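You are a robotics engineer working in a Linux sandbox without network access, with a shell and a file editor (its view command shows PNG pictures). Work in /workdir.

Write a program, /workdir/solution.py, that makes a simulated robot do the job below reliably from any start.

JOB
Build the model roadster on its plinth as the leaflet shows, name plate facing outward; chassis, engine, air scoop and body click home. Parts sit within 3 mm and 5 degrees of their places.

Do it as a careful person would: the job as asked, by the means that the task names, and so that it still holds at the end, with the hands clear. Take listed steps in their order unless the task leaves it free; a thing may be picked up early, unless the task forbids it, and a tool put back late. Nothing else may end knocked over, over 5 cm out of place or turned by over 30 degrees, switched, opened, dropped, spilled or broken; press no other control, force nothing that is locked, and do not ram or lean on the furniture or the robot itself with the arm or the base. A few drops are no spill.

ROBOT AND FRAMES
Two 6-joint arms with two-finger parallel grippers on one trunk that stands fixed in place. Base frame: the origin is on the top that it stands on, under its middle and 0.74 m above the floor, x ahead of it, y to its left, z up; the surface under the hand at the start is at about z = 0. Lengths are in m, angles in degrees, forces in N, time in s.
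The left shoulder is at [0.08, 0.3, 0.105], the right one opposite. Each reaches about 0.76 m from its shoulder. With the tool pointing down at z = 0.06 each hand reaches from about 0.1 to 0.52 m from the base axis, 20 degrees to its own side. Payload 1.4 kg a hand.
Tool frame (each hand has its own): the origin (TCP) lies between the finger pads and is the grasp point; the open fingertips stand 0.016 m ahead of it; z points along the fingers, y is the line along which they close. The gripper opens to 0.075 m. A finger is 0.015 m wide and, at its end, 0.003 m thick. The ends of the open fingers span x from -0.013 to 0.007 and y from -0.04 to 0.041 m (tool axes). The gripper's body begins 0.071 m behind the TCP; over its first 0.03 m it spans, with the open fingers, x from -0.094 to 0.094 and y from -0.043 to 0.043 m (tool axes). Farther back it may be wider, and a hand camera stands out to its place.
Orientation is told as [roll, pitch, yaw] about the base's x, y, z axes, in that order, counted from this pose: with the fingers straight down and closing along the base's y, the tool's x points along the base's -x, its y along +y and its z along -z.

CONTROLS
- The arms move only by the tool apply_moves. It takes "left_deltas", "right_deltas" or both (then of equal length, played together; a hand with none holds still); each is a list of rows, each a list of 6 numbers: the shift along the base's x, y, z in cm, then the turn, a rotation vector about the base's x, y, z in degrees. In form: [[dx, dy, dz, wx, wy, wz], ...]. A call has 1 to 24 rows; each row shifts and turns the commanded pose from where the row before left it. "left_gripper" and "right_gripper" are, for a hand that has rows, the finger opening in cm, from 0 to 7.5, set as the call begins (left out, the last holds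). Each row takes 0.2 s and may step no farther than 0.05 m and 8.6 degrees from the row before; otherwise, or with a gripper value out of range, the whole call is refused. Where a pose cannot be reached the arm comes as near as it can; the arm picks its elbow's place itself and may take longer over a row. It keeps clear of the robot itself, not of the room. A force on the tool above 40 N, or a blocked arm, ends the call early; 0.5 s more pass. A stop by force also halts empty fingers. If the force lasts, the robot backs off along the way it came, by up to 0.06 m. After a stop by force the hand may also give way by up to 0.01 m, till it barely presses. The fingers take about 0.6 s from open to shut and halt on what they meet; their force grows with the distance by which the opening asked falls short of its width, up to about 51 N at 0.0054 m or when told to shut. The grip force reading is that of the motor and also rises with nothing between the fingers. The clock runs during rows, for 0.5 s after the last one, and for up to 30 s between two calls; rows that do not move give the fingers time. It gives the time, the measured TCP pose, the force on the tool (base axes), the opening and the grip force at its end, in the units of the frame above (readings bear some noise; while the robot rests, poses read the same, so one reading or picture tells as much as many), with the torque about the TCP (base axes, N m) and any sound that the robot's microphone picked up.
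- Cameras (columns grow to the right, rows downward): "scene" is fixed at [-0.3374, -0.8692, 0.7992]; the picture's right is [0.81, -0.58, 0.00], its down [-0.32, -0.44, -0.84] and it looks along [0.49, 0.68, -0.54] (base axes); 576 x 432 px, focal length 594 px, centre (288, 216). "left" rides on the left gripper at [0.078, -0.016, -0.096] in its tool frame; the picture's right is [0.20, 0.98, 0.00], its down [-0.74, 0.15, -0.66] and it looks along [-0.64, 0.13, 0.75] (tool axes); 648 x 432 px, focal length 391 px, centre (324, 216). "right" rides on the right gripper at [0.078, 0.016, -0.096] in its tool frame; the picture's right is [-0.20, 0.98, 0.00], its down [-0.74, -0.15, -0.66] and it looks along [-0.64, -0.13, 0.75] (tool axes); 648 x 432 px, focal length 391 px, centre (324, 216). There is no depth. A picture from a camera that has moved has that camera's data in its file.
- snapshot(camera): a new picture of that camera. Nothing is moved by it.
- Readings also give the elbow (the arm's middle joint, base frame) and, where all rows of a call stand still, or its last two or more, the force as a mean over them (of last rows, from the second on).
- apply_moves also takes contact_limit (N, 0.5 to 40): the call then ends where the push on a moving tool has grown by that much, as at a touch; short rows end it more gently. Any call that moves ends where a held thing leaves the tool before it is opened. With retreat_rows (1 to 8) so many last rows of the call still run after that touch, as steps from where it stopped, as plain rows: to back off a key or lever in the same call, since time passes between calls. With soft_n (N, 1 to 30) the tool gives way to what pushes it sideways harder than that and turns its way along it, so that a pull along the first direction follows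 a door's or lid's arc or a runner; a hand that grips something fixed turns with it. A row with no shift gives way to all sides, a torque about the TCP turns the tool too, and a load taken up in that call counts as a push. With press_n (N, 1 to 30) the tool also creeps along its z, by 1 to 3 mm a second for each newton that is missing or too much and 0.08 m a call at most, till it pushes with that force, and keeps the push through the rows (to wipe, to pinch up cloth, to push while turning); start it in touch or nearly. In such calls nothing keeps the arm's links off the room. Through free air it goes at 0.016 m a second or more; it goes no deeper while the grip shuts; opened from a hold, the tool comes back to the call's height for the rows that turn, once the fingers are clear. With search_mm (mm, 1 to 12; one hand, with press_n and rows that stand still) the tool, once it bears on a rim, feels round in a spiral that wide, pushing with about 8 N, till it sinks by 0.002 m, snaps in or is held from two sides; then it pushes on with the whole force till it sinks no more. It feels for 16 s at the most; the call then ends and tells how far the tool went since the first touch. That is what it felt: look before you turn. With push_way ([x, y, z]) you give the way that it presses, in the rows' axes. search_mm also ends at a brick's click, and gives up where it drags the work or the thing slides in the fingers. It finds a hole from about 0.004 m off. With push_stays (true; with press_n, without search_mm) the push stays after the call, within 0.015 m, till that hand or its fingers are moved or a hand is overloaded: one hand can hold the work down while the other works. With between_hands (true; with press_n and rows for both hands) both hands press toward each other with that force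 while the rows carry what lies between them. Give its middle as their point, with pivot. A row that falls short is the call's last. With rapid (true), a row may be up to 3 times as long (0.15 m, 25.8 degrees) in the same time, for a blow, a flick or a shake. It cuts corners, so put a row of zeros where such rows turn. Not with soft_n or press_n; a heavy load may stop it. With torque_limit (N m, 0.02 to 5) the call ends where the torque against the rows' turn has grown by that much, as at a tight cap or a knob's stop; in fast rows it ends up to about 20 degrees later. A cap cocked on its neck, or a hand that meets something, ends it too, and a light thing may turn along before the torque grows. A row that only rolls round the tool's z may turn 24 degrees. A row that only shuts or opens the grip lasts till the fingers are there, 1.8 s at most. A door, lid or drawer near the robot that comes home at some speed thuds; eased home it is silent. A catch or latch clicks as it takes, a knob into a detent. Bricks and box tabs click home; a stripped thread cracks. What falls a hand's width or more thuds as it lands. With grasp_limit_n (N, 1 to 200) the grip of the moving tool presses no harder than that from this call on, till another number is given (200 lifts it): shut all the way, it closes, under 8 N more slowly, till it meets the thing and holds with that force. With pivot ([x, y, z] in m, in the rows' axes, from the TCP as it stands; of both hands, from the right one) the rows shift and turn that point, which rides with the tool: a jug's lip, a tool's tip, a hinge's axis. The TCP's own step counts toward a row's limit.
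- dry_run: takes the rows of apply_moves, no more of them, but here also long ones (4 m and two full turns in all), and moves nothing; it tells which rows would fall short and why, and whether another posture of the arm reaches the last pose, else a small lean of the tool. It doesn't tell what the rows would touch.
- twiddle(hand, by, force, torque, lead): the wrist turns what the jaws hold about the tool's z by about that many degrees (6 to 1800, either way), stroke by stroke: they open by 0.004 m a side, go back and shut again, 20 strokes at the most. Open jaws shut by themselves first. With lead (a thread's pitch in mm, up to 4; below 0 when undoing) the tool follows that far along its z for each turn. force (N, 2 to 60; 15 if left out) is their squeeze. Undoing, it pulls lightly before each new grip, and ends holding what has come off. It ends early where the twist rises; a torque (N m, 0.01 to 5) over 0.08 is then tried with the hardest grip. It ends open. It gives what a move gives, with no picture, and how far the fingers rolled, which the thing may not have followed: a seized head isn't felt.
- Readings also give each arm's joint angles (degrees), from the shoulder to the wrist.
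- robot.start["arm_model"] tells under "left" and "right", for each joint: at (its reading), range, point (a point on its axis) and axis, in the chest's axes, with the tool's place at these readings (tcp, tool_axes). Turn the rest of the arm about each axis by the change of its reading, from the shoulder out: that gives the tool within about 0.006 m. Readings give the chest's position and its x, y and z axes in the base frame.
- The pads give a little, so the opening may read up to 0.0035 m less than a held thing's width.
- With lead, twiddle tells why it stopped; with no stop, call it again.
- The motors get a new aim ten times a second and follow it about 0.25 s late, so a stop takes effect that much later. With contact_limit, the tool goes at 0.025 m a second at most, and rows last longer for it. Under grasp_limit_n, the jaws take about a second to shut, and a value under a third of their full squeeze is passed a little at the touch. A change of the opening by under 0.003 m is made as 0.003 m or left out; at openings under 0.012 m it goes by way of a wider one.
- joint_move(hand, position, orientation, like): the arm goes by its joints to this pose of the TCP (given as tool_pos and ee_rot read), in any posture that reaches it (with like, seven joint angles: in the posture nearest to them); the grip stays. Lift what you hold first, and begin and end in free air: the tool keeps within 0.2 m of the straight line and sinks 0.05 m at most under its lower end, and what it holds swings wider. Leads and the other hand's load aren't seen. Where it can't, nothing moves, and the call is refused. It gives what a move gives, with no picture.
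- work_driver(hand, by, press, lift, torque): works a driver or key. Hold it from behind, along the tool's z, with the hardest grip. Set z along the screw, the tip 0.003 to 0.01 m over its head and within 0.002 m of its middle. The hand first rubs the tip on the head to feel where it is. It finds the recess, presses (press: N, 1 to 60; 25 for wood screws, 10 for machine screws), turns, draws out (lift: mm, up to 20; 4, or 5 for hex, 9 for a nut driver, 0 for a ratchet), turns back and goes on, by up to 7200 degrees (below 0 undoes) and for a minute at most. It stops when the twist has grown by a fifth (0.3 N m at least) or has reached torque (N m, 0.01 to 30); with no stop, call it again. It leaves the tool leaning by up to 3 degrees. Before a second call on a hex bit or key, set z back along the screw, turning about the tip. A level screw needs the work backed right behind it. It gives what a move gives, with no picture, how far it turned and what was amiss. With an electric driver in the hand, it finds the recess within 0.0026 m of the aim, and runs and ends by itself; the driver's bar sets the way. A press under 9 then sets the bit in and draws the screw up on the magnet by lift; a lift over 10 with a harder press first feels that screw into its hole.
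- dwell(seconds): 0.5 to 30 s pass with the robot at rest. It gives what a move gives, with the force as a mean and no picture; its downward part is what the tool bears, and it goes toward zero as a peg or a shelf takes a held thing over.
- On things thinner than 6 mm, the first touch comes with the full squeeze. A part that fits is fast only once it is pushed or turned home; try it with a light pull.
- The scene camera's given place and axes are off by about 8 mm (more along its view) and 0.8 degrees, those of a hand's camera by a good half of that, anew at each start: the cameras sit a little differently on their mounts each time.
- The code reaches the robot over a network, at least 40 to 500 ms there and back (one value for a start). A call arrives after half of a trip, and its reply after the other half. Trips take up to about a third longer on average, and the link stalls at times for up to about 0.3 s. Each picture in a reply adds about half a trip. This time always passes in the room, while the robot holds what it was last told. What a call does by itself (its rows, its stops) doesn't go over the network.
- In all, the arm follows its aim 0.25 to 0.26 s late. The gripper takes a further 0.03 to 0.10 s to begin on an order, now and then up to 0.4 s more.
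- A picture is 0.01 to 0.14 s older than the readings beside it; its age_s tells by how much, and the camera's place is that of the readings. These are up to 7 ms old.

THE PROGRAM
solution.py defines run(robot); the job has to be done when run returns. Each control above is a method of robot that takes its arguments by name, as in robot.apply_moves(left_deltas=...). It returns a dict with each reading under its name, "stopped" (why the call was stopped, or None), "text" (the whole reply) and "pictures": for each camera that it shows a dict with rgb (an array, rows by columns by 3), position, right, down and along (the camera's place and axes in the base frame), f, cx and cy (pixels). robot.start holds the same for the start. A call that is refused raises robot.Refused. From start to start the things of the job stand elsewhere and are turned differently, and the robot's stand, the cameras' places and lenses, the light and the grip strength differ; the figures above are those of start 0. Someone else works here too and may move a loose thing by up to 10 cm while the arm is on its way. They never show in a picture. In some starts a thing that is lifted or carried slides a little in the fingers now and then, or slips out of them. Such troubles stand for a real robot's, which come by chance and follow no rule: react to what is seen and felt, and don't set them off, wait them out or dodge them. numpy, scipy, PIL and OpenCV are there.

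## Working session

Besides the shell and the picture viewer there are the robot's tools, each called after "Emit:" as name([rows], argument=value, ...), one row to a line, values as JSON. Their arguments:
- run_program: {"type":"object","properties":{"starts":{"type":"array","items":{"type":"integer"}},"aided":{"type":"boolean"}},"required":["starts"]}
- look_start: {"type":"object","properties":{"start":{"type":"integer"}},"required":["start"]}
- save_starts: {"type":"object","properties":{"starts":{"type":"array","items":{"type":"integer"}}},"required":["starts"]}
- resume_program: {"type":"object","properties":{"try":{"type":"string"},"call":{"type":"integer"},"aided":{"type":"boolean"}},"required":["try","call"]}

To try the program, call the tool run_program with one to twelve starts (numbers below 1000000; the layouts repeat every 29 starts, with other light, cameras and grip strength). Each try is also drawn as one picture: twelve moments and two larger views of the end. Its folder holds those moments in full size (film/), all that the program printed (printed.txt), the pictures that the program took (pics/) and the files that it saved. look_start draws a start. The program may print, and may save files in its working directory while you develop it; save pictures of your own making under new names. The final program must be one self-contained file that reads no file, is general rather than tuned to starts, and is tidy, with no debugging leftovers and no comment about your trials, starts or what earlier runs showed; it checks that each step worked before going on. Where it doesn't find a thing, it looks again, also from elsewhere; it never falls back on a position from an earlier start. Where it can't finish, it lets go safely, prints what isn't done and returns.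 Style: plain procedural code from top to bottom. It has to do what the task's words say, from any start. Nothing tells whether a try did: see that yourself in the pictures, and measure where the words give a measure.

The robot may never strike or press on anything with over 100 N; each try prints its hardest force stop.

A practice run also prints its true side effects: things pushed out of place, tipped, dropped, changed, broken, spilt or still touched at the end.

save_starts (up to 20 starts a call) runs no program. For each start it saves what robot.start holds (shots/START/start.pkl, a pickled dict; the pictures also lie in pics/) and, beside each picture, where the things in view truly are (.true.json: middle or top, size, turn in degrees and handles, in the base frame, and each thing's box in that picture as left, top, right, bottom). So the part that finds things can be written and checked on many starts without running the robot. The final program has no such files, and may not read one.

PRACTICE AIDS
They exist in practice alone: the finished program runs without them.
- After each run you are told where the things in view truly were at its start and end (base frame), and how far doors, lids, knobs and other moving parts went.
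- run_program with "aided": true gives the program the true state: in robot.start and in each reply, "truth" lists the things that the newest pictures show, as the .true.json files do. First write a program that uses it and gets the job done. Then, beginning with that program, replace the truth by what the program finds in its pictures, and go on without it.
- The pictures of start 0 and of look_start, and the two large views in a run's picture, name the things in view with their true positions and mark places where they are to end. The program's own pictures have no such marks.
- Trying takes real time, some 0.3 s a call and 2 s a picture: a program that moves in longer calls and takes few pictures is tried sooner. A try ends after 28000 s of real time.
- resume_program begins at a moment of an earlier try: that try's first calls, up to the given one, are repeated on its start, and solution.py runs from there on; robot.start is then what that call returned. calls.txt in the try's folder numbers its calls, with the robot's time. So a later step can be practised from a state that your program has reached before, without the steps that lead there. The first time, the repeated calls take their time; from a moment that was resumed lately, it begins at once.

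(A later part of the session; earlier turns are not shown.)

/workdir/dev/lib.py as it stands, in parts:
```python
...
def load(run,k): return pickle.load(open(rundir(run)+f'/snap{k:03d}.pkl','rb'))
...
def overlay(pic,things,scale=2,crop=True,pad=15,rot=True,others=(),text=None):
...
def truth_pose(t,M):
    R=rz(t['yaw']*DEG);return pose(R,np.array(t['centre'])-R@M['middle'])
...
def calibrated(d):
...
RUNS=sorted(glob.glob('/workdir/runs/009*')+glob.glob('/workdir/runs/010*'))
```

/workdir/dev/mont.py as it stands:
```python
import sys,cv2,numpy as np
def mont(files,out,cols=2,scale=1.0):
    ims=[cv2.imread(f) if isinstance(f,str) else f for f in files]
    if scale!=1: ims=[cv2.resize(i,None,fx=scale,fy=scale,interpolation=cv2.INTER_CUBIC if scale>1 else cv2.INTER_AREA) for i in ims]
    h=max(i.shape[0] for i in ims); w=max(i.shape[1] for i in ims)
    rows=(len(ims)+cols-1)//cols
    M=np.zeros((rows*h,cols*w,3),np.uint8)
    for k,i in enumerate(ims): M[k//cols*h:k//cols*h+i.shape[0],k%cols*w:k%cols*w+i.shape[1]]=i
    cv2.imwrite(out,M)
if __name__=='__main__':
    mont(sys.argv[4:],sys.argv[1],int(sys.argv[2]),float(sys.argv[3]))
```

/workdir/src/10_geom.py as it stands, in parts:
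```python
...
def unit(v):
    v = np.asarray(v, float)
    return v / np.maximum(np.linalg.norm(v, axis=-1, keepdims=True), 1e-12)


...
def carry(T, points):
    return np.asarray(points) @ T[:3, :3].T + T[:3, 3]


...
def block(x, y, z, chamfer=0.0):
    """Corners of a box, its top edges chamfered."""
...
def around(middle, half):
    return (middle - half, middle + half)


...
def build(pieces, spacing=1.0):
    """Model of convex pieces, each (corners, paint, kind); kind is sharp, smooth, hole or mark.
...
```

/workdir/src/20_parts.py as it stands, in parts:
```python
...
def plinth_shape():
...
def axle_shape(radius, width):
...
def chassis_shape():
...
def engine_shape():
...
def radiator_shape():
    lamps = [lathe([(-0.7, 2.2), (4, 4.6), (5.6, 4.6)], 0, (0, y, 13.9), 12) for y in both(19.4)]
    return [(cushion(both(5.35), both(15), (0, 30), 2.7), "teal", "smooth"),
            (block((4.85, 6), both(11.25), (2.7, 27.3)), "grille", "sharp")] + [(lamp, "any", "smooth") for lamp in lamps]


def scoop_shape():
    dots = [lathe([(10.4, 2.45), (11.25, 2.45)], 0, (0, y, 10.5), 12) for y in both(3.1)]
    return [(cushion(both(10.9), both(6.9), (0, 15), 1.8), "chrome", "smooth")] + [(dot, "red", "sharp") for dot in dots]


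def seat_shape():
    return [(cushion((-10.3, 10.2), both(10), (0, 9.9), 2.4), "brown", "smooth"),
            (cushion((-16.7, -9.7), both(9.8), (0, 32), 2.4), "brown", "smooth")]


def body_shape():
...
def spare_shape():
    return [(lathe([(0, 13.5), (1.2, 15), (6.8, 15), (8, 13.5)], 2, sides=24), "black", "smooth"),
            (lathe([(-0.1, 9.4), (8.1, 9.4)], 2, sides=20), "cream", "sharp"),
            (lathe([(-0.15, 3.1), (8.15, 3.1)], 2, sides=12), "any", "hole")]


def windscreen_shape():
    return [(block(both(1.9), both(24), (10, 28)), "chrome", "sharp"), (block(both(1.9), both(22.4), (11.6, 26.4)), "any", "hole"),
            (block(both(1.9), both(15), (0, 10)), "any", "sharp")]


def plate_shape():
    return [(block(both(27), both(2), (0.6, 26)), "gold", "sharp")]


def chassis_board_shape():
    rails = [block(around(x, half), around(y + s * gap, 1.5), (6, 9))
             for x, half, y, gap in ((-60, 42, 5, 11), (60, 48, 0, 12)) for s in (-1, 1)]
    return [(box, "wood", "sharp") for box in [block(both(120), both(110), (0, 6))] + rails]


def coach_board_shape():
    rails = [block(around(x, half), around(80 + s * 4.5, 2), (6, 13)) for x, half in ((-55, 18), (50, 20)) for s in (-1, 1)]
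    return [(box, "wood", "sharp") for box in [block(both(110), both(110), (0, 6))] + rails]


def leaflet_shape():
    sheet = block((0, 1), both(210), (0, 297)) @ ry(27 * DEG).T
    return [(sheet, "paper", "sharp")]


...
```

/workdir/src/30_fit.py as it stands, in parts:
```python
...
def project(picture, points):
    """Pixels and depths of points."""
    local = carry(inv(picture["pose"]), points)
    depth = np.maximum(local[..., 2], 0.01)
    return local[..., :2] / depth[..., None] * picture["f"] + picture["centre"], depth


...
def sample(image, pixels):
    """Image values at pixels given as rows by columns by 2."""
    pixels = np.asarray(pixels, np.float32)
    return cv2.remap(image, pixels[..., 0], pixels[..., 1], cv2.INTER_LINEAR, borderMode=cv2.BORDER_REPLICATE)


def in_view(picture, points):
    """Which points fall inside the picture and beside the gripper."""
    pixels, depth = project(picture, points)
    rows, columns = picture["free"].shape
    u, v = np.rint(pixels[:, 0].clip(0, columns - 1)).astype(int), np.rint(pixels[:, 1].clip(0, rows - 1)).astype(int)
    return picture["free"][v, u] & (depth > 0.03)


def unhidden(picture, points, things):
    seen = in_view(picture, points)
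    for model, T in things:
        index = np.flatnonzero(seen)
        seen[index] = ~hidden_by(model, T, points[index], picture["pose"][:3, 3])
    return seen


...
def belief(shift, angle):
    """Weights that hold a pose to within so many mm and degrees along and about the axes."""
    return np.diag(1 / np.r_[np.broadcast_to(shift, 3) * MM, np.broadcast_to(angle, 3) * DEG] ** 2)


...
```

```bash
cd /workdir && cat dev/lib.py dev/x_survey.py dev/c1.py
```

```text
import sys,pickle,glob,os
sys.path.insert(0,'/workdir/dev')
for f in sorted(glob.glob('/workdir/src/*.py')): exec(compile(open(f).read(),f,'exec'))
from mont import mont
np.set_printoptions(precision=3,suppress=True,linewidth=200)
def rundir(run): return sorted(glob.glob(f'/workdir/runs/{run}*'))[0]
def load(run,k): return pickle.load(open(rundir(run)+f'/snap{k:03d}.pkl','rb'))
def nsnap(run): return len(glob.glob(rundir(run)+'/snap*.pkl'))
def mkpic(d,cam=None):
    cam=cam or d['cam'];p=d['pictures'][cam]
    R=Rotation.from_matrix(np.c_[p['right'],p['down'],p['along']]).as_matrix()
    rgb=p['rgb'];tone=cv2.GaussianBlur((np.sqrt(rgb/255.)*255*256).astype(np.uint16),(0,0),0.6)
    free=np.zeros(rgb.shape[:2],bool);free[3:-3,3:-3]=True
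    if cam!='scene':
        m=np.zeros(rgb.shape[:2],np.uint8)
        polys=[[(195,140),(245,160),(275,432),(0,432),(0,380)],[(410,105),(460,110),(648,290),(648,432),(460,432)],[(0,360),(648,360),(648,432),(0,432)]]
        for q in polys: cv2.fillPoly(m,[np.array(q)],1)
        if cam=='left': m=m[:,::-1]
        free&=m==0
    return dict(pose=pose(R,p['position']),f=p['f'],centre=np.array([p['cx']-.5,p['cy']-.5]),rgb=rgb,tone=tone,free=free,grain=1.0,cam=cam,d=d)
def truth(d,name):
    return [t for t in d['truth'] if t['name']==name]
def overlay(pic,things,scale=2,crop=True,pad=15,rot=True,others=(),text=None):
    im=(255*(pic['rgb'][:,:,::-1]/255.)**.7).astype(np.uint8)
    P=[project(pic,carry(T,m['edge'][outline(pic,m,T,list(things)+list(others),3000)]))[0] for m,T in things]
    A=np.vstack(P) if P else np.zeros((0,2))
    x0=y0=0
    if crop and len(A):
        x0,y0=np.maximum(A.min(0)-pad,0).astype(int);x1,y1=(A.max(0)+pad).astype(int);im=im[y0:y1,x0:x1]
    if scale>20: scale=scale/max(im.shape[:2])
    im=cv2.resize(im,None,fx=scale,fy=scale,interpolation=cv2.INTER_CUBIC)
    cols=[(0,255,0),(255,0,255),(0,255,255),(255,255,0),(0,0,255),(255,128,0)]
    for k,p in enumerate(P):
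        for u,v in ((p-[x0,y0]+.5)*scale-.5): cv2.circle(im,(int(round(u*16)),int(round(v*16))),10 if scale>2.5 else 4,cols[k%6],-1,cv2.LINE_8 if scale<=2.5 else cv2.LINE_AA,4)
    if rot and pic['cam']!='scene': im=cv2.rotate(im,cv2.ROTATE_180)
    if text is not None: cv2.putText(im,str(text),(3,15),0,.5,(0,0,0),3);cv2.putText(im,str(text),(3,15),0,.5,(0,255,255))
    return im
def rectify(pic,T,xr,yr,res=6,grid=10):
    # plane z=0 of T, ranges in mm
    xs=np.arange(xr[0],xr[1],1/res);ys=np.arange(yr[1],yr[0],-1/res)
    X,Y=np.meshgrid(xs,ys);P=carry(T,np.stack([X,Y,0*X],-1)*MM)
    im=sample(np.ascontiguousarray(pic['rgb'][:,:,::-1]),project(pic,P)[0]);im=(255*(im/255.)**.7).astype(np.uint8)
    for x in range(int(np.ceil(xr[0]/grid))*grid,int(xr[1]),grid):
        u=int((x-xr[0])*res);im[::4,u]=(0,255,255);cv2.putText(im,str(x),(u+1,10),0,.35,(0,255,0))
    for y in range(int(np.ceil(yr[0]/grid))*grid+grid*(yr[0]%grid==0),int(yr[1]),grid):
        v=int((yr[1]-y)*res);im[v,::4]=(0,255,255);cv2.putText(im,str(y),(1,v-1),0,.35,(0,255,0))
    return im

NAMES={'model plinth':'plinth','thin-tyred axle':'front axle','fat-tyred axle':'rear axle','model radiator':'radiator','bucket seat':'seat','spare wheel':'spare wheel','model windscreen':'windscreen','name plate':'name plate','model chassis':'chassis','model engine':'engine','air scoop':'air scoop','roadster body':'body','chassis parts board':'chassis board','coach parts board':'coach board','roadster leaflet':'leaflet'}
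def survey_data(d):
    D=pickle.load(open(d+'/data.pkl','rb'));tr={}
    for r in D:
        r['shot']['rgb']=cv2.imdecode(r['shot']['rgb'],1)
        for t in r['truth'] or []:
            if t['name'] in NAMES: tr[(t['name'],tuple(np.round(t['centre'],2)))]=dict(t,kind=NAMES[t['name']])
    arms={r['hand']:dict(hand=r['hand'],side=SIDES[r['hand']],errors=np.zeros(24),read_mount=r['read_mount'],mount=r['read_mount'],white=None) for r in D}
    return D,arms,list(tr.values())
def truth_pose(t,M):
    R=rz(t['yaw']*DEG);return pose(R,np.array(t['centre'])-R@M['middle'])
SC=np.r_[[MM]*3,[DEG]*3]
def calibrated(d):
    D,arms,tr=survey_data(d);cal,marks=pickle.load(open(d+'/truecal.pkl','rb'))
    for h,(e,m) in cal.items(): arms[h].update(errors=e,mount=m)
    pics=[dict(new_picture(arms[r['hand']],r['shot'],r['opening']),cam=r['hand'],r=r) for r in D]
    MID={'plinth':[0,-.0075,0],'chassis board':[0,0,0],'coach board':[0,0,0]};A=[];B=[]
    for t in tr:
        if t['kind'] in MID: A.append(t['centre'][:2]);B.append(carry(marks[t['kind']],MID[t['kind']])[:2])
    A=np.array(A);B=np.array(B);a=A-A.mean(0);b=B-B.mean(0);yaw=np.arctan2((a[:,0]*b[:,1]-a[:,1]*b[:,0]).sum(),(a*b).sum())
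    G=pose(rz(yaw));G[:2,3]=B.mean(0)-G[:2,:2]@A.mean(0)
    return arms,tr,pics,marks,G
RUNS=sorted(glob.glob('/workdir/runs/009*')+glob.glob('/workdir/runs/010*'))

import pickle,time
SURVEY = np.radians([(40, 5, 15, -20, -50, 95),(10, -5, 35, -30, -55, 75),(-10, -10, 20, -15, 0, 80),(-35, 25, -20, -10, -10, 75),(-60, 0, 10, -25, 0, 100),(-60, -15, 15, -10, 5, 40),(-20, -15, 40, -20, 40, -85),(25, 5, 5, -15, -5, -110)])
PARK=np.radians([45,-15,20,-25,0,0])
def mirror(arm,a): return a*np.array([arm['side'],1,1,1,arm['side'],arm['side']])
def run(robot):
    arms={h:new_arm(robot,h) for h in SIDES};out=[];tm={'move':0,'snap':0}
    def rec(arm,r,tag):
        p=dict(r['pictures'][arm['hand']]);p['rgb']=cv2.imencode('.png',p['rgb'])[1]
        out.append(dict(hand=arm['hand'],shot=p,aim=arm['aim'],angles=arm['angles'],opening=arm['opening'],truth=r.get('truth'),tag=tag,read_mount=arm['read_mount'],force=arm['reply'][arm['hand']+'_wrist_force']))
    def go(arm,path):
        t=time.time();drive(arm,path+[path[-1]]);tm['move']+=time.time()-t
        e=(arm['aim']-arm['angles'])/DEG
        odd=[l for l in arm['reply']['text'].split('\n') if not l.startswith(('left_','right_','clock','chest')) and 'allow a turn' not in l]
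        if np.abs(e).max()>1.5 or odd: print('OFF',arm['hand'],e.round(1),(arm['aim']/DEG).round(),odd)
    for arm in arms.values(): rec(arm,robot.start,'start')
    go(arms['right'],[mirror(arms['right'],np.radians([0,0,10,-15,0,0])),mirror(arms['right'],PARK)])
    go(arms['left'],[np.radians([0,0,10,-15,0,0])])
    for arm in arms.values():
        for a in SURVEY:
            go(arm,[mirror(arm,a)]);t=time.time();rec(arm,robot.snapshot(camera=arm['hand']),'survey');tm['snap']+=time.time()-t
        go(arm,[mirror(arm,PARK)])
    pickle.dump(out,open('data.pkl','wb'))
    print(tm)
from shapefit import *
import time
MOD={'plinth':build(plinth_shape(),2),'chassis board':build(chassis_board_shape()[:1],3),'coach board':build(coach_board_shape()[:1],3)}
def truecal(d):
    D,arms,tr=survey_data(d)
    pics=[dict(new_picture(arms[r['hand']],r['shot'],r['opening']),cam=r['hand'],r=r) for r in D]
    for h,arm in arms.items(): find_mount(arm,[p for p in pics if p['arm'] is arm])
    marks={t['kind']:dict(pose=levelled(truth_pose(t,MOD[t['kind']]))) for t in tr if t['kind'] in MOD}
    for it in range(4):
        S=[]
        for p in pics:
            p['pose']=tool_at(p['arm'],p['angles'])@p['arm']['mount']
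            for n,m in marks.items():
                M=MOD[n];i=outline(p,M,m['pose'],[(M,m['pose'])])
                if len(i)<60: continue
                if it==0: T,s=coarse(M,m['pose'],p,shifts=(-12,0,12),W=belief(15,3))
                else: T=m['pose']
                T,s,F=fit([(M,np.eye(4))],T,[p],(),belief(5,2),m['pose'],(6,3,1.5,1) if it==1 else (2,1,1))
                if s>.5: S.append(dict(sighting(p,m,T,F),s=s,n=n))
        calibrate(list(arms.values()),S,6)
    for p in pics: p['pose']=tool_at(p['arm'],p['angles'])@p['arm']['mount']
    return D,arms,tr,pics,marks,S
if __name__=='__main__':
  for d in sorted(glob.glob('/workdir/runs/009*')+glob.glob('/workdir/runs/010*')):
    t0=time.time();D,arms,tr,pics,marks,S=truecal(d)
    print(d,round(time.time()-t0),len(S),np.sort([s['misfit'] for s in S]).round().astype(int))
    for h,a in arms.items(): print('  ',h,'mount',(between(np.eye(4),a['read_mount']@inv(a['mount']))/SC).round(1),'B',(a['errors'][:6]/SC).round(1),'J',(a['errors'][6:12]/DEG).round(1),'S',(a['errors'][13:17]/DEG).round(2),'X',(a['errors'][18:]/SC).round(1))
    print('  ',[(between(truth_pose(t,MOD[t['kind']]),marks[t['kind']]['pose'])/SC)[[0,1,5]].round(1) for t in tr if t['kind'] in MOD])
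    pickle.dump(({h:(a['errors'],a['mount']) for h,a in arms.items()},{n:m['pose'] for n,m in marks.items()}),open(d+'/truecal.pkl','wb'))
```

View /workdir/start0/pics/000_scene.png

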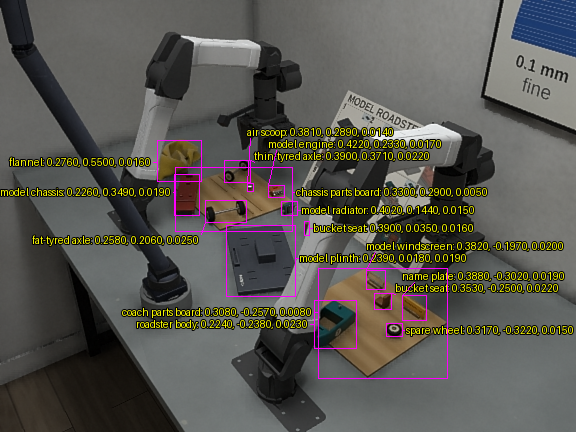

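```bash
cd /workdir && cat dev/mont.py dev/shapefit.py && ls shots/0 shots/0/pics && cat shots/0/pics/000_scene.true.json | head -c 3000 && cat > dev/v1.py <<'E'
from lib import *
d=RUNS[1]
arms,tr,pics,marks,G=calibrated(d)
ims=[cv2.resize(cv2.rotate(p['rgb'][:,:,::-1],cv2.ROTATE_180),None,fx=.6,fy=.6,interpolation=cv2.INTER_AREA) for p in pics]
rows=[np.hstack(ims[i:i+4]+[np.zeros_like(ims[0])]*(4-len(ims[i:i+4]))) for i in range(0,len(ims),4)]
cv2.imwrite('/tmp/v.png',np.vstack(rows));print(d)
E
cd dev && OMP_NUM_THREADS=1 python v1.py
```

```text
import sys,cv2,numpy as np
def mont(files,out,cols=2,scale=1.0):
    ims=[cv2.imread(f) if isinstance(f,str) else f for f in files]
    if scale!=1: ims=[cv2.resize(i,None,fx=scale,fy=scale,interpolation=cv2.INTER_CUBIC if scale>1 else cv2.INTER_AREA) for i in ims]
    h=max(i.shape[0] for i in ims); w=max(i.shape[1] for i in ims)
    rows=(len(ims)+cols-1)//cols
    M=np.zeros((rows*h,cols*w,3),np.uint8)
    for k,i in enumerate(ims): M[k//cols*h:k//cols*h+i.shape[0],k%cols*w:k%cols*w+i.shape[1]]=i
    cv2.imwrite(out,M)
if __name__=='__main__':
    mont(sys.argv[4:],sys.argv[1],int(sys.argv[2]),float(sys.argv[3]))
from lib import *
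def shapefit(make,p,free,views,spacing=1,rounds=(2.5,1.5,1.2,1,1,1),prior=1.0,W=belief(10,6),minscore=.35):
    """views: list of dict(pic,T,[others],[T0]); updates p and views in place"""
    p0=dict(p)
    for sp in rounds:
        pcs=make(p);M=build(pcs,spacing);src=M['source'];a=src[:,0].astype(int);b=src[:,1].astype(int);t=src[:,2:]
        off=np.cumsum([0]+[len(c[0]) for c in pcs])[M['piece']]
        V0=np.vstack([c[0] for c in pcs]);dE=[]
        for k in free:
            q=dict(p);q[k]+=.01;dV=(np.vstack([c[0] for c in make(q)])-V0)/.01*MM
            dE.append(dV[off+a]*(1-t)+dV[off+b]*t)
        dE=np.array(dE);n=len(free)
        H=np.eye(n)/prior**2;g=np.array([p0[k]-p[k] for k in free])/prior**2
        for v in views:
            pic=v['pic'];oth=v.get('others',[])
            v['T'],v['s'],_=fit([(M,np.eye(4))],v['T'],[pic],oth,W,v.setdefault('T0',v['T']),(sp,),2500)
            if v['s']<minscore: continue
            T=v['T'];i=outline(pic,M,T,[(M,T)]+oth,2500);P=carry(T,M['edge'][i])
            o,w,ac,_=match_edges(pic,P,M['way'][i]@T[:3,:3].T,sp);G=pixel_gain(pic,P,ac)
            J=np.c_[G,np.cross(P-T[:3,3],G)];K=np.einsum('kij,ij->ik',dE[:,i],G@T[:3,:3]);w=w/5
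            A=J.T@(J*w[:,None])+W;B=J.T@(K*w[:,None]);Ai=np.linalg.inv(A)
            H+=K.T@(K*w[:,None])-B.T@Ai@B;g+=K.T@(w*o)-B.T@Ai@(J.T@(w*o)+W@between(T,v['T0']))
        s=1.3*np.linalg.solve(H,g)
        for k,d in zip(free,s): p[k]+=d
    sd=np.sqrt(np.diag(np.linalg.inv(H)))
    print(' '.join(f'{k}={p[k]:.2f}({e:.2f})' for k,e in zip(free,sd)))
    print('scores',np.round([v['s'] for v in views],2))
    return build(make(p),spacing)
def coarse(M,T0,pic,others=(),shifts=(0,),W=belief(15,5),sp=(10,6,3,1.5,1)):
    best=None;R=pic['pose'][:3,:3]
    for a in shifts:
      for b in shifts:
        T,s,_=fit([(M,np.eye(4))],shifted(T0,R@[a*MM,b*MM,0]),[pic],others,W,T0,sp,400)
        if best is None or s>best[1]: best=(T,s)
    return best
def true_pose(t,mid):
    R=rz(t['yaw']*DEG);return pose(R,np.array(t['centre'])-R@np.array(mid)*MM)
shots/0:
pics
start.pkl

shots/0/pics:
000_left.json
000_left.png
000_left.true.json
000_right.json
000_right.png
000_right.true.json
000_scene.json
000_scene.png
000_scene.true.json
{"time_s": 0.0, "things": [{"name": "model plinth", "centre": [0.239, 0.018, 0.019], "size": [0.23, 0.135, 0.038], "yaw": -114.0, "tilt": 0, "foot_top_z": [0.0, 0.038], "box": [226, 225, 295, 296]}, {"name": "thin-tyred axle", "centre": [0.39, 0.371, 0.022], "size": [0.032, 0.081, 0.032], "yaw": 114.0, "tilt": 0, "foot_top_z": [0.006, 0.038], "box": [224, 160, 250, 182]}, {"name": "fat-tyred axle", "centre": [0.258, 0.206, 0.025], "size": [0.038, 0.093, 0.038], "yaw": -101.0, "tilt": 0, "foot_top_z": [0.006, 0.044], "box": [205, 200, 246, 222]}, {"name": "model radiator", "centre": [0.402, 0.144, 0.015], "size": [0.012, 0.047, 0.03], "yaw": -93.0, "tilt": 0, "foot_top_z": [0.0, 0.03], "box": [281, 201, 297, 215]}, {"name": "bucket seat", "centre": [0.39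, 0.035, 0.016], "size": [0.027, 0.02, 0.032], "yaw": -85.0, "tilt": 0, "foot_top_z": [0.0, 0.032], "box": [304, 221, 309, 235]}, {"name": "bucket seat", "centre": [0.353, -0.25, 0.022], "size": [0.027, 0.02, 0.032], "yaw": 96.0, "tilt": 0, "foot_top_z": [0.006, 0.038], "box": [374, 293, 391, 309]}, {"name": "spare wheel", "centre": [0.317, -0.322, 0.015], "size": [0.03, 0.03, 0.009], "yaw": -86.0, "tilt": 0, "foot_top_z": [0.01, 0.019], "box": [386, 323, 402, 336]}, {"name": "model windscreen", "centre": [0.382, -0.197, 0.02], "size": [0.004, 0.048, 0.028], "yaw": -176.0, "tilt": 0, "foot_top_z": [0.006, 0.034], "box": [366, 270, 385, 289]}, {"name": "name plate", "centre": [0.388, -0.302, 0.019], "size": [0.054, 0.004, 0.026], "yaw": -86.0, "tilt": 0, "foot_top_z": [0.006, 0.032], "box": [402, 295, 426, 320]}, {"name": "model chassis", "centre": [0.226, 0.349, 0.019], "size": [0.176, 0.05, 0.025], "yaw": 58.0, "tilt": 0, "foot_top_z": [0.006, 0.031], "box": [174, 174, 199, 215]}, {"name": "model engine", "centre": [0.422, 0.233, 0.017], "size": [0.035, 0.036, 0.022], "yaw": 173.0, "tilt": 0, "foot_top_z": [0.006, 0.028], "box": [268, 185, 284, 197]}, {"name": "air scoop", "centre": [0.381, 0.289, 0.014], "size": [0.022, 0.014, 0.015], "yaw": -132.0, "tilt": 0, "foot_top_z": [0.006, 0.021], "box": [247, 183, 253, 191]}, {"name": "roadster body", "centre": [0.224, -0.238, 0.023], "size": [0.112, 0.058, 0.034], "yaw": -169.0, "tilt": 0, "foot_top_z": [0.006, 0.04], "box": [314, 300, 356, 348]}, {"name": "chassis parts board", "centre": [0.33, 0.29, 0.005], "size": [0.24, 0.22, 0.009], "yaw": -90.0, "tilt": 0, "foot_top_z": [0.0, 0.009], "box": [175, 167, 292, 231]}, {"name": "coach parts board", "centre": [0.308, -0.257, 0.008], "size": [0.22, 0.22, 0.016], "yaw": -86.0,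 "tilt": 0, "foot_top_z": [0.0, 0.016], "box": [318, 268, 447, 378]}, {"name": "flannel", "centre": [0.276, 0.55, 0.016], "corners": [[0.198, 0.481, 0.001], [0.285, 0.467, 0.019], [0.392, 0.6, 0.001], [0.19, 0.636, 0.004]], "top_z": 0.049, "own_corners": [[0.392, 0.6, 0.001], [0.328, 0.517, 0.001], [0.198, 0.481, 0.001], [0.202, 0.631, 0.001]], "lies_open": 0.33, "box": [157, 140, 201, 181]}]}/workdir/runs/010_start0
```

View /tmp/v.png

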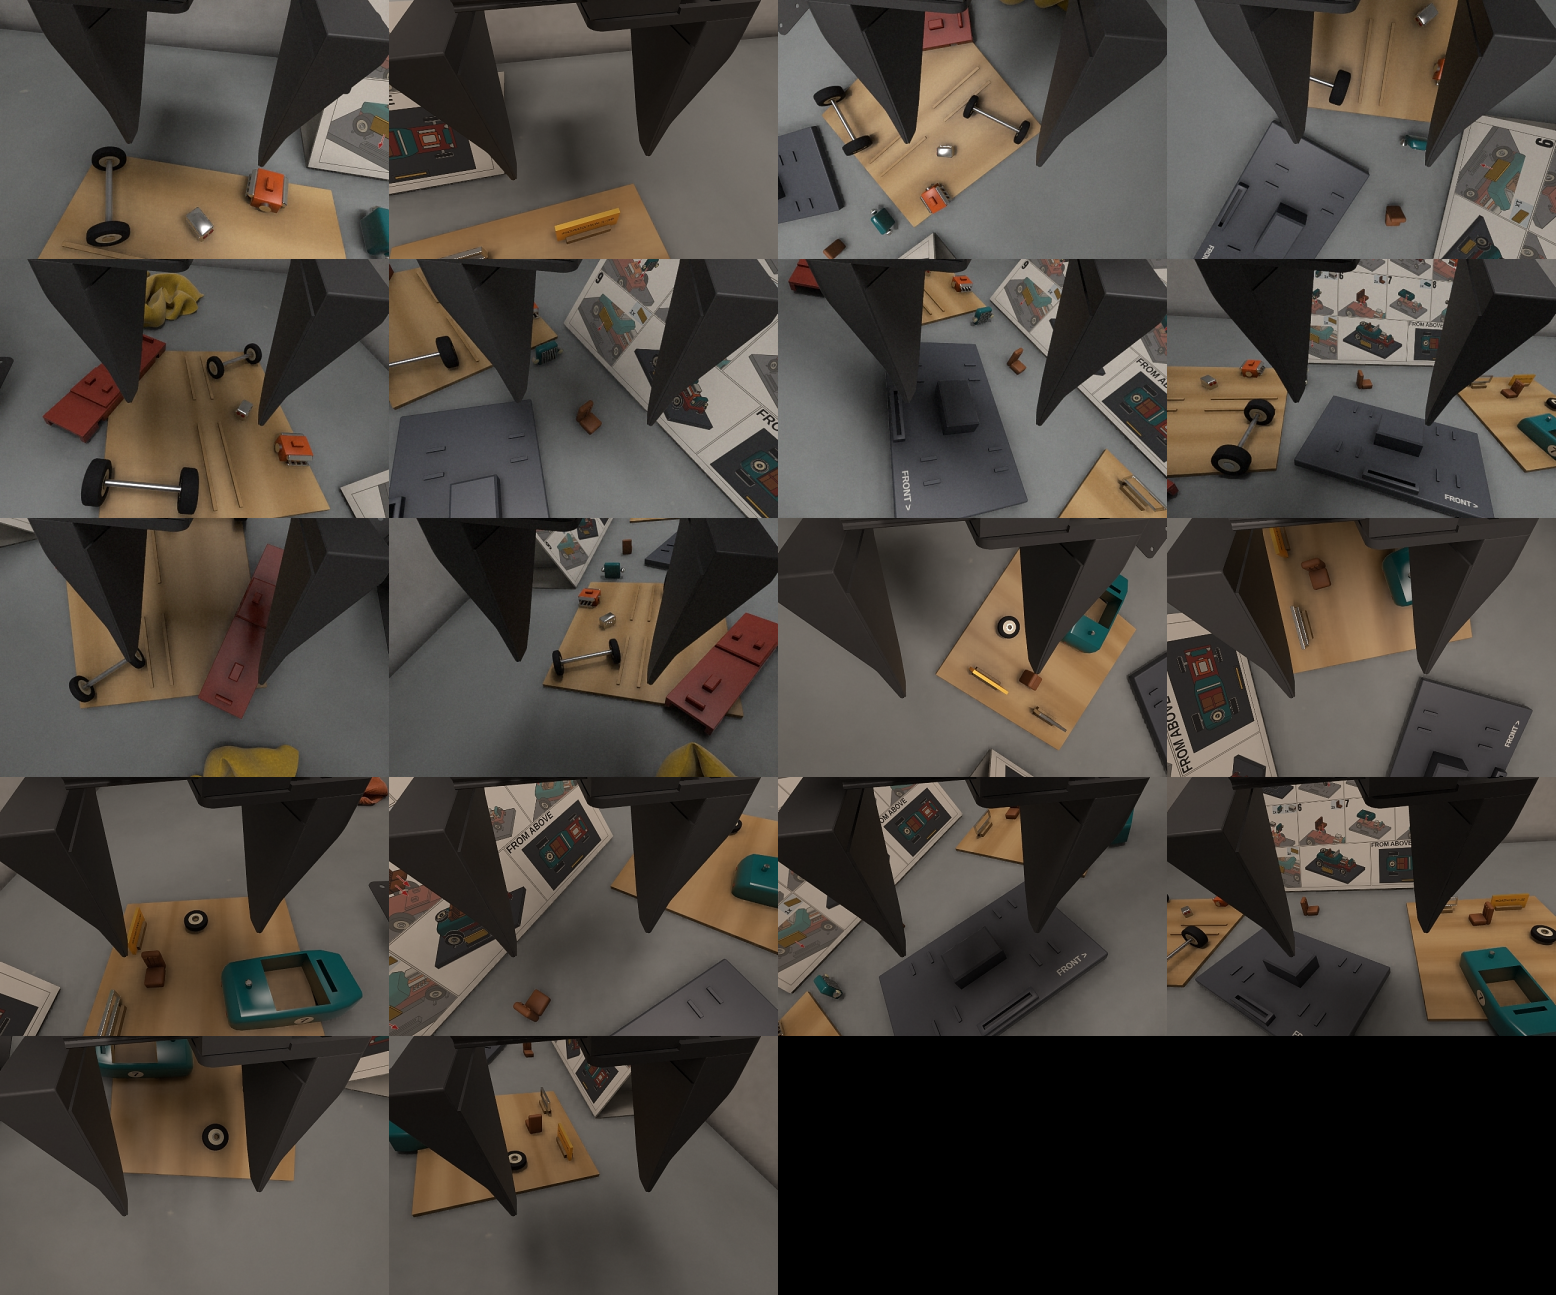

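```bash
cd /workdir && python - <<'E'
import re
s=open('src/20_parts.py').read()
s=s.replace("""    rails = [block(around(x, half), around(y + s * gap, 1.5), (6, 9))
             for x, half, y, gap in ((-60, 42, 5, 11), (60, 48, 0, 12)) for s in (-1, 1)]""","""    rails = [block(around(x, half), around(5 + s * gap, 1.5), (6, 8.5))
             for x, half, gap in ((-64, 41, 12), (60, 47, 13)) for s in (-1, 1)]""")
s=s.replace("""around(80 + s * 4.5, 2), (6, 13)) for x, half in ((-55, 18), (50, 20))""","""around(78.3 + s * 4.6, 1.9), (6, 13)) for x, half in ((-55.3, 17), (50, 20))""")
open('src/20_parts.py','w').write(s)
E
cat > dev/k1.py <<'E'
from lib import *
SH={'plinth':plinth_shape(),'front axle':axle_shape(16,8),'rear axle':axle_shape(19,14),'chassis':chassis_shape(),'engine':engine_shape(),'radiator':radiator_shape(),'air scoop':scoop_shape(),'seat':seat_shape(),'body':body_shape(),'spare wheel':spare_shape(),'windscreen':windscreen_shape(),'name plate':plate_shape(),'chassis board':chassis_board_shape(),'coach board':coach_board_shape(),'leaflet':leaflet_shape()}
M={k:build(v,{'plinth':2,'chassis board':3,'coach board':3,'leaflet':6}.get(k,1)) for k,v in SH.items()}
if __name__=='__main__':
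  out=[];ims=[]
  for d in RUNS:
    arms,tr,pics,marks,G=calibrated(d)
    th=[]
    for t in tr:
        T=marks[t['kind']] if t['kind'] in marks else G@truth_pose(t,M[t['kind']])
        th.append([t['kind'],T,t['tilt'],t])
        if t['kind']=='leaflet': print(t)
    white={}
    for h in arms:
        P=np.mgrid[0.1:.55:.01,-.45:.45:.01].reshape(2,-1).T;P=np.c_[P,0*P[:,0]];c=[]
        for p in pics:
            if p['cam']!=h: continue
            ok=unhidden(p,P,[(M[k],T) for k,T,_,_ in th if k in marks or k in('leaflet','chassis','body')])
            c.append(sample(p['rgb'],project(p,P[ok])[0][None])[0])
        white[h]=np.median(np.vstack(c),0);print(d[-8:],h,white[h],[int(np.median(x[:,1])) for x in c])
        out.append(('table',d,h,np.vstack(c),white[h]))
    for i,(k,T,tilt,t) in enumerate(th):
        if k=='leaflet':
            ims.append(overlay(pics[7],[(M[k],T)],.8,False));continue
        if tilt>3: continue
        oth=[(M[a],B) for j,(a,B,_,_) in enumerate(th) if j!=i and a!='leaflet']
        for p in pics:
            if in_view(p,carry(T,M[k]['middle'])[None])[0] or k in marks:
                T2,s,_=(T,1,0) if k in marks else fit([(M[k],np.eye(4))],T,[p],[],belief((2,2,.3),(.3,.3,2)),T,(3,1.5,1),200)
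                if s<.5: continue
                m=M[k];idx=np.random.default_rng(0).permutation(len(m['spot']))[:500];P=carry(T2,m['spot'][idx])
                ok=((unit(p['pose'][:3,3]-P)*(m['normal'][idx]@T2[:3,:3].T)).sum(1)>.3)&unhidden(p,P,oth+[(m,T2)])
                if not ok.any(): continue
                c=sample(p['rgb'],project(p,P[ok])[0][None])[0]
                for paint in set(m['paint'][idx][ok]): out.append((k+':'+paint,d,p['cam'],c[m['paint'][idx][ok]==paint],white[p['cam']]))
  pickle.dump(out,open('/workdir/dev/colours.pkl','wb'));mont(ims,'/tmp/v.png',3)
E
cd dev && time OMP_NUM_THREADS=1 python k1.py
```

```text
{'name': 'roadster leaflet', 'centre': [0.475, 0.122, 0.133], 'size': [0.42, 0.193, 0.265], 'yaw': -90.0, 'tilt': 0, 'foot_top_z': [0.0, 0.265], 'kind': 'leaflet'}
9_start1 left [92. 93. 90.] [77, 103, 122, 88, 79, 113, 106, 88, 78]
9_start1 right [102. 105. 100.] [108, 114, 94, 100, 94, 106, 104, 104, 106]
{'name': 'roadster leaflet', 'centre': [0.56, -0.021, 0.133], 'size': [0.42, 0.193, 0.265], 'yaw': -90.0, 'tilt': 0, 'foot_top_z': [0.0, 0.265], 'kind': 'leaflet'}
0_start0 left [102. 102. 100.] [88, 121, 111, 94, 92, 112, 111, 95, 93]
0_start0 right [104.  99.  92.] [82, 107, 108, 98, 89, 96, 101, 104, 88]
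{'name': 'roadster leaflet', 'centre': [0.562, 0.006, 0.133], 'size': [0.42, 0.193, 0.265], 'yaw': -90.0, 'tilt': 0, 'foot_top_z': [0.0, 0.265], 'kind': 'leaflet'}
_start12 left [ 99. 102.  95.] [91, 110, 118, 89, 84, 104, 107, 98, 101]
_start12 right [110. 112. 105.] [98, 128, 128, 109, 114, 105, 122, 115, 102]
{'name': 'roadster leaflet', 'centre': [0.517, 0.058, 0.133], 'size': [0.42, 0.193, 0.265], 'yaw': -91.0, 'tilt': 0, 'foot_top_z': [0.0, 0.265], 'kind': 'leaflet'}
_start17 left [91. 88. 79.] [72, 97, 109, 83, 79, 96, 94, 84, 87]
_start17 right [92. 94. 85.] [91, 97, 104, 92, 93, 87, 89, 100, 93]
{'name': 'roadster leaflet', 'centre': [0.555, -0.14, 0.133], 'size': [0.42, 0.193, 0.265], 'yaw': -90.0, 'tilt': 0, 'foot_top_z': [0.0, 0.265], 'kind': 'leaflet'}
_start19 left [100.  98.  91.] [83, 104, 109, 86, 96, 94, 99, 84, 97]
_start19 right [92. 94. 91.] [89, 106, 112, 96, 79, 87, 96, 93, 94]
{'name': 'roadster leaflet', 'centre': [0.569, 0.088, 0.133], 'size': [0.42, 0.193, 0.265], 'yaw': -91.0, 'tilt': 0, 'foot_top_z': [0.0, 0.265], 'kind': 'leaflet'}
0_start2 left [90. 91. 88.] [65, 98, 106, 74, 76, 96, 102, 84, 86]
0_start2 right [84. 89. 86.] [82, 104, 102, 89, 77, 87, 98, 89, 87]
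{'name': 'roadster leaflet', 'centre': [0.619, 0.082, 0.133], 'size': [0.42, 0.193, 0.265], 'yaw': -90.0, 'tilt': 0, 'foot_top_z': [0.0, 0.265], 'kind': 'leaflet'}
0_start4 left [116. 128. 130.] [135, 140, 137, 119, 118, 127, 134, 112, 115]
0_start4 right [116. 117. 110.] [112, 120, 124, 115, 108, 109, 124, 125, 109]
real	0m16.491s
user	0m16.304s
sys	0m0.347s
```

View /tmp/v.png

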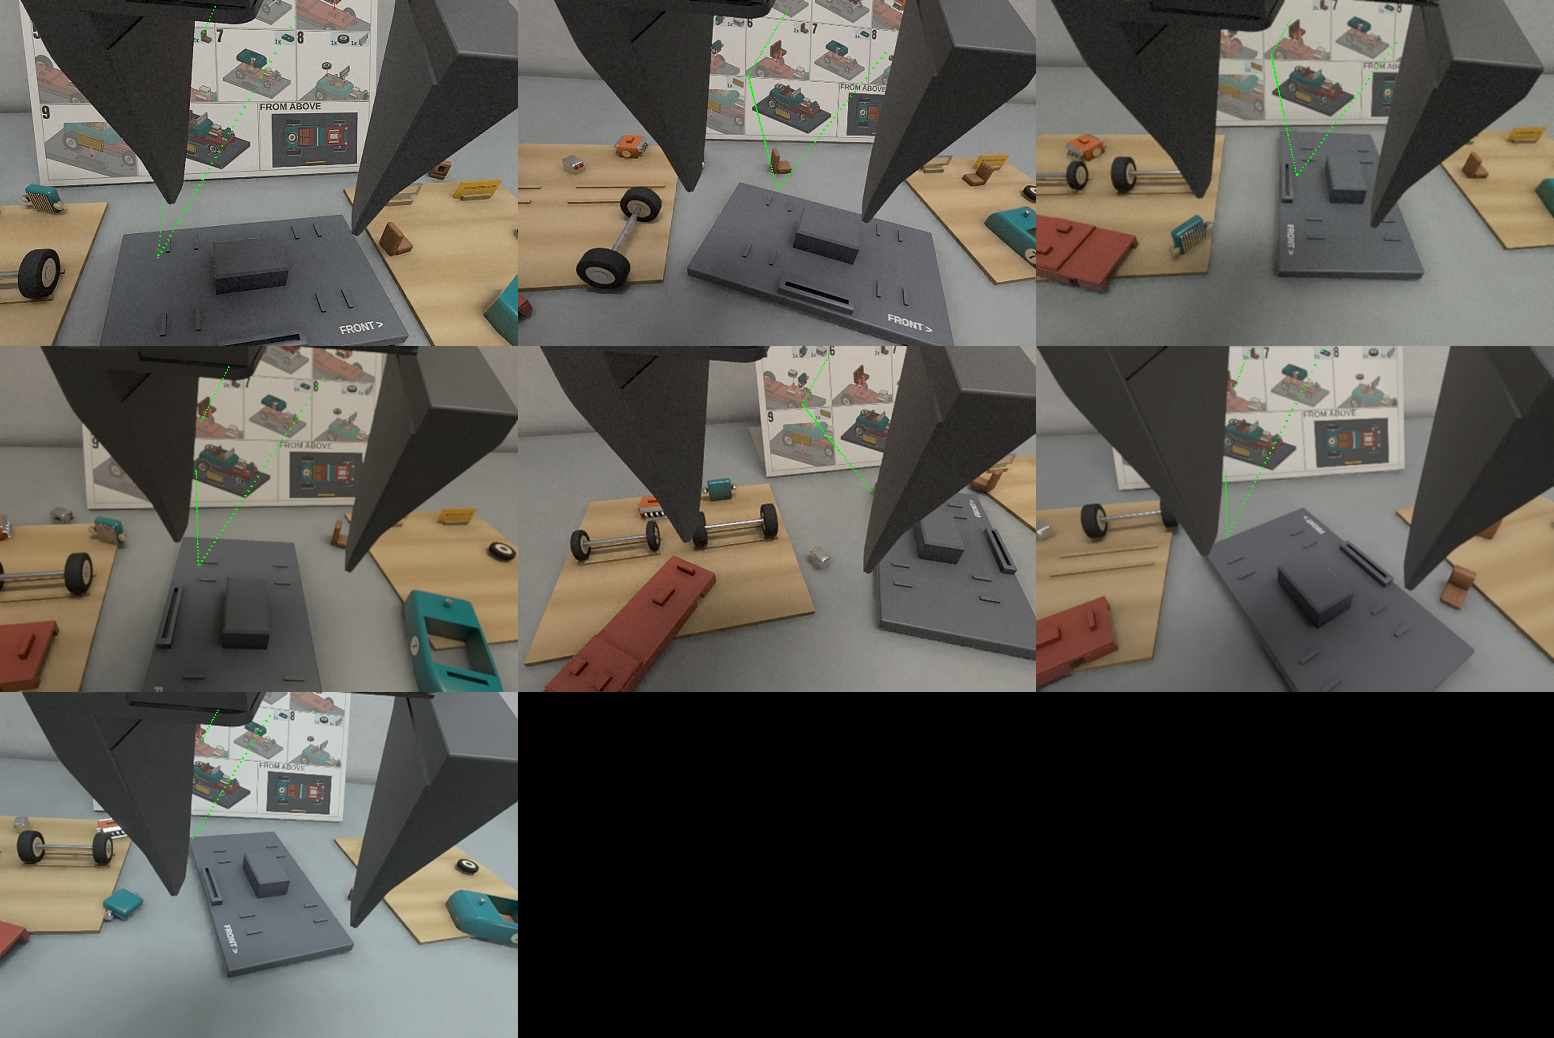

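```bash
cd /workdir/dev && cat > k2.py <<'E'
from lib import *
import collections
out=pickle.load(open('colours.pkl','rb'))
def feat(c,w):
    l=np.log((c.astype(float)+6)/(w+6));return np.c_[l[:,0]-l[:,1],l[:,1]-l[:,2],l[:,1]]
by=collections.defaultdict(list)
for n,d,h,c,w in out: by[n].append((d+h,feat(c,w)))
ims=[]
for n,L in by.items():
    F=np.vstack([f for _,f in L]);med=np.median(F,0);sd=1.48*np.median(abs(F-med),0)
    per=np.array([np.median(np.vstack([f for k,f in L if k==key]),0) for key in set(k for k,_ in L)])
    print(f'{n:22s}',len(F),med.round(2),sd.round(2),'between cams',per.std(0).round(2),'L range',np.percentile(F[:,2],[3,97]).round(2))
    if n.endswith('any'): continue
    a=np.histogram2d(F[:,1],F[:,0],bins=120,range=[[-.5,1.5],[-1.6,1.4]])[0];b=np.histogram2d(F[:,2],F[:,0],bins=120,range=[[-2.5,1.2],[-1.6,1.4]])[0]
    im=np.hstack([(255*(x/x.max())**.35).astype(np.uint8)[::-1] for x in(a,b)]);im=cv2.cvtColor(im,cv2.COLOR_GRAY2BGR);im[:,64]=im[:,184]=(0,80,0);im[89,:120]=im[39,120:]=(0,80,0);im[:,0]=im[0]=255
    cv2.putText(im,n,(2,10),0,.35,(0,255,255));ims.append(im)
mont(ims,'/tmp/v.png',5,1.2)
E
OMP_NUM_THREADS=1 python k2.py
```

```text
table                  87491 [ 0. -0.  0.] [0.01 0.01 0.18] between cams [0. 0. 0.] L range [-0.91  0.38]
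plinth:slate           9351 [-0.01 -0.08 -0.45] [0.02 0.02 0.2 ] between cams [0.01 0.01 0.09] L range [-1.35 -0.01]
plinth:any             101 [-0.01 -0.1  -1.26] [0.03 0.05 0.71] between cams [0.03 0.04 0.46] L range [-2.53 -0.52]
front axle:any         681 [ 0.15  0.22 -0.64] [0.04 0.07 0.32] between cams [0.02 0.04 0.09] L range [-2.01 -0.2 ]
front axle:black       2567 [ 0.1   0.07 -1.74] [0.11 0.14 0.51] between cams [0.02 0.02 0.1 ] L range [-2.7 -0.6]
front axle:chrome      868 [ 0.08  0.06 -0.3 ] [0.06 0.09 0.25] between cams [0.01 0.01 0.04] L range [-0.86  0.6 ]
rear axle:any          760 [ 0.15  0.22 -0.52] [0.07 0.11 0.34] between cams [0.04 0.05 0.25] L range [-1.61 -0.13]
rear axle:black        3066 [ 0.09  0.04 -1.6 ] [0.1  0.11 0.52] between cams [0.04 0.04 0.19] L range [-2.56 -0.62]
rear axle:chrome       880 [ 0.1   0.08 -0.33] [0.08 0.11 0.27] between cams [0.03 0.04 0.11] L range [-0.86  0.53]
radiator:any           849 [ 0.06  0.1  -0.2 ] [0.06 0.12 0.23] between cams [0.02 0.04 0.09] L range [-1.01  0.52]
radiator:teal          3257 [-0.46 -0.   -0.67] [0.38 0.07 0.48] between cams [0.15 0.04 0.17] L range [-1.42 -0.02]
radiator:grille        1249 [ 0.1   0.15 -0.71] [0.13 0.16 0.3 ] between cams [0.1  0.09 0.27] L range [-2.2  -0.24]
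seat:brown             10392 [ 0.46  0.42 -0.89] [0.08 0.13 0.49] between cams [0.03 0.05 0.1 ] L range [-1.66 -0.22]
windscreen:any         3271 [ 0.2   0.29 -0.16] [0.05 0.12 0.29] between cams [0.01 0.02 0.16] L range [-0.71  0.37]
windscreen:chrome      2210 [ 0.11  0.12 -0.12] [0.1  0.14 0.22] between cams [0.04 0.06 0.14] L range [-0.54  0.56]
name plate:gold        6625 [ 0.4   1.06 -0.24] [0.06 0.29 0.23] between cams [0.03 0.08 0.07] L range [-0.8   0.47]
chassis:red            1577 [ 0.69  0.12 -0.77] [0.2  0.09 0.27] between cams [0.06 0.03 0.07] L range [-1.77 -0.39]
engine:any             510 [ 0.14  0.16 -0.41] [0.1  0.16 0.34] between cams [0.04 0.08 0.11] L range [-1.42  0.34]
engine:orange          4321 [ 0.72  0.55 -0.44] [0.13 0.26 0.25] between cams [0.01 0.03 0.06] L range [-1.56  0.04]
engine:chrome          1040 [ 0.07  0.05 -0.19] [0.05 0.06 0.2 ] between cams [0.03 0.03 0.08] L range [-0.72  0.45]
air scoop:chrome       4423 [ 0.05  0.05 -0.23] [0.05 0.06 0.23] between cams [0.04 0.04 0.09] L range [-0.82  0.78]
air scoop:red          98 [ 0.6   0.24 -1.2 ] [0.52 0.21 0.66] between cams [0.36 0.14 0.55] L range [-1.98 -0.26]
body:any               705 [-0.01  0.21 -1.15] [0.25 0.11 0.38] between cams [0.15 0.04 0.12] L range [-1.83 -0.24]
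body:teal              1424 [-0.79 -0.04 -0.48] [0.45 0.03 0.34] between cams [0.17 0.02 0.04] L range [-1.1  -0.11]
chassis board:wood     6116 [ 0.22  0.33 -0.02] [0.03 0.06 0.23] between cams [0.01 0.02 0.04] L range [-0.83  0.32]
coach board:wood       7699 [0.22 0.33 0.08] [0.02 0.04 0.17] between cams [0.01 0.01 0.08] L range [-0.67  0.31]
spare wheel:any        271 [ 0.16  0.22 -0.55] [0.07 0.14 0.46] between cams [0.03 0.04 0.21] L range [-1.6   0.46]
spare wheel:cream      1885 [0.07 0.11 0.18] [0.01 0.03 0.39] between cams [0.01 0.01 0.16] L range [-1.19  0.66]
spare wheel:black      3927 [ 0.11  0.13 -1.49] [0.1  0.17 0.57] between cams [0.02 0.03 0.25] L range [-2.46 -0.28]
```

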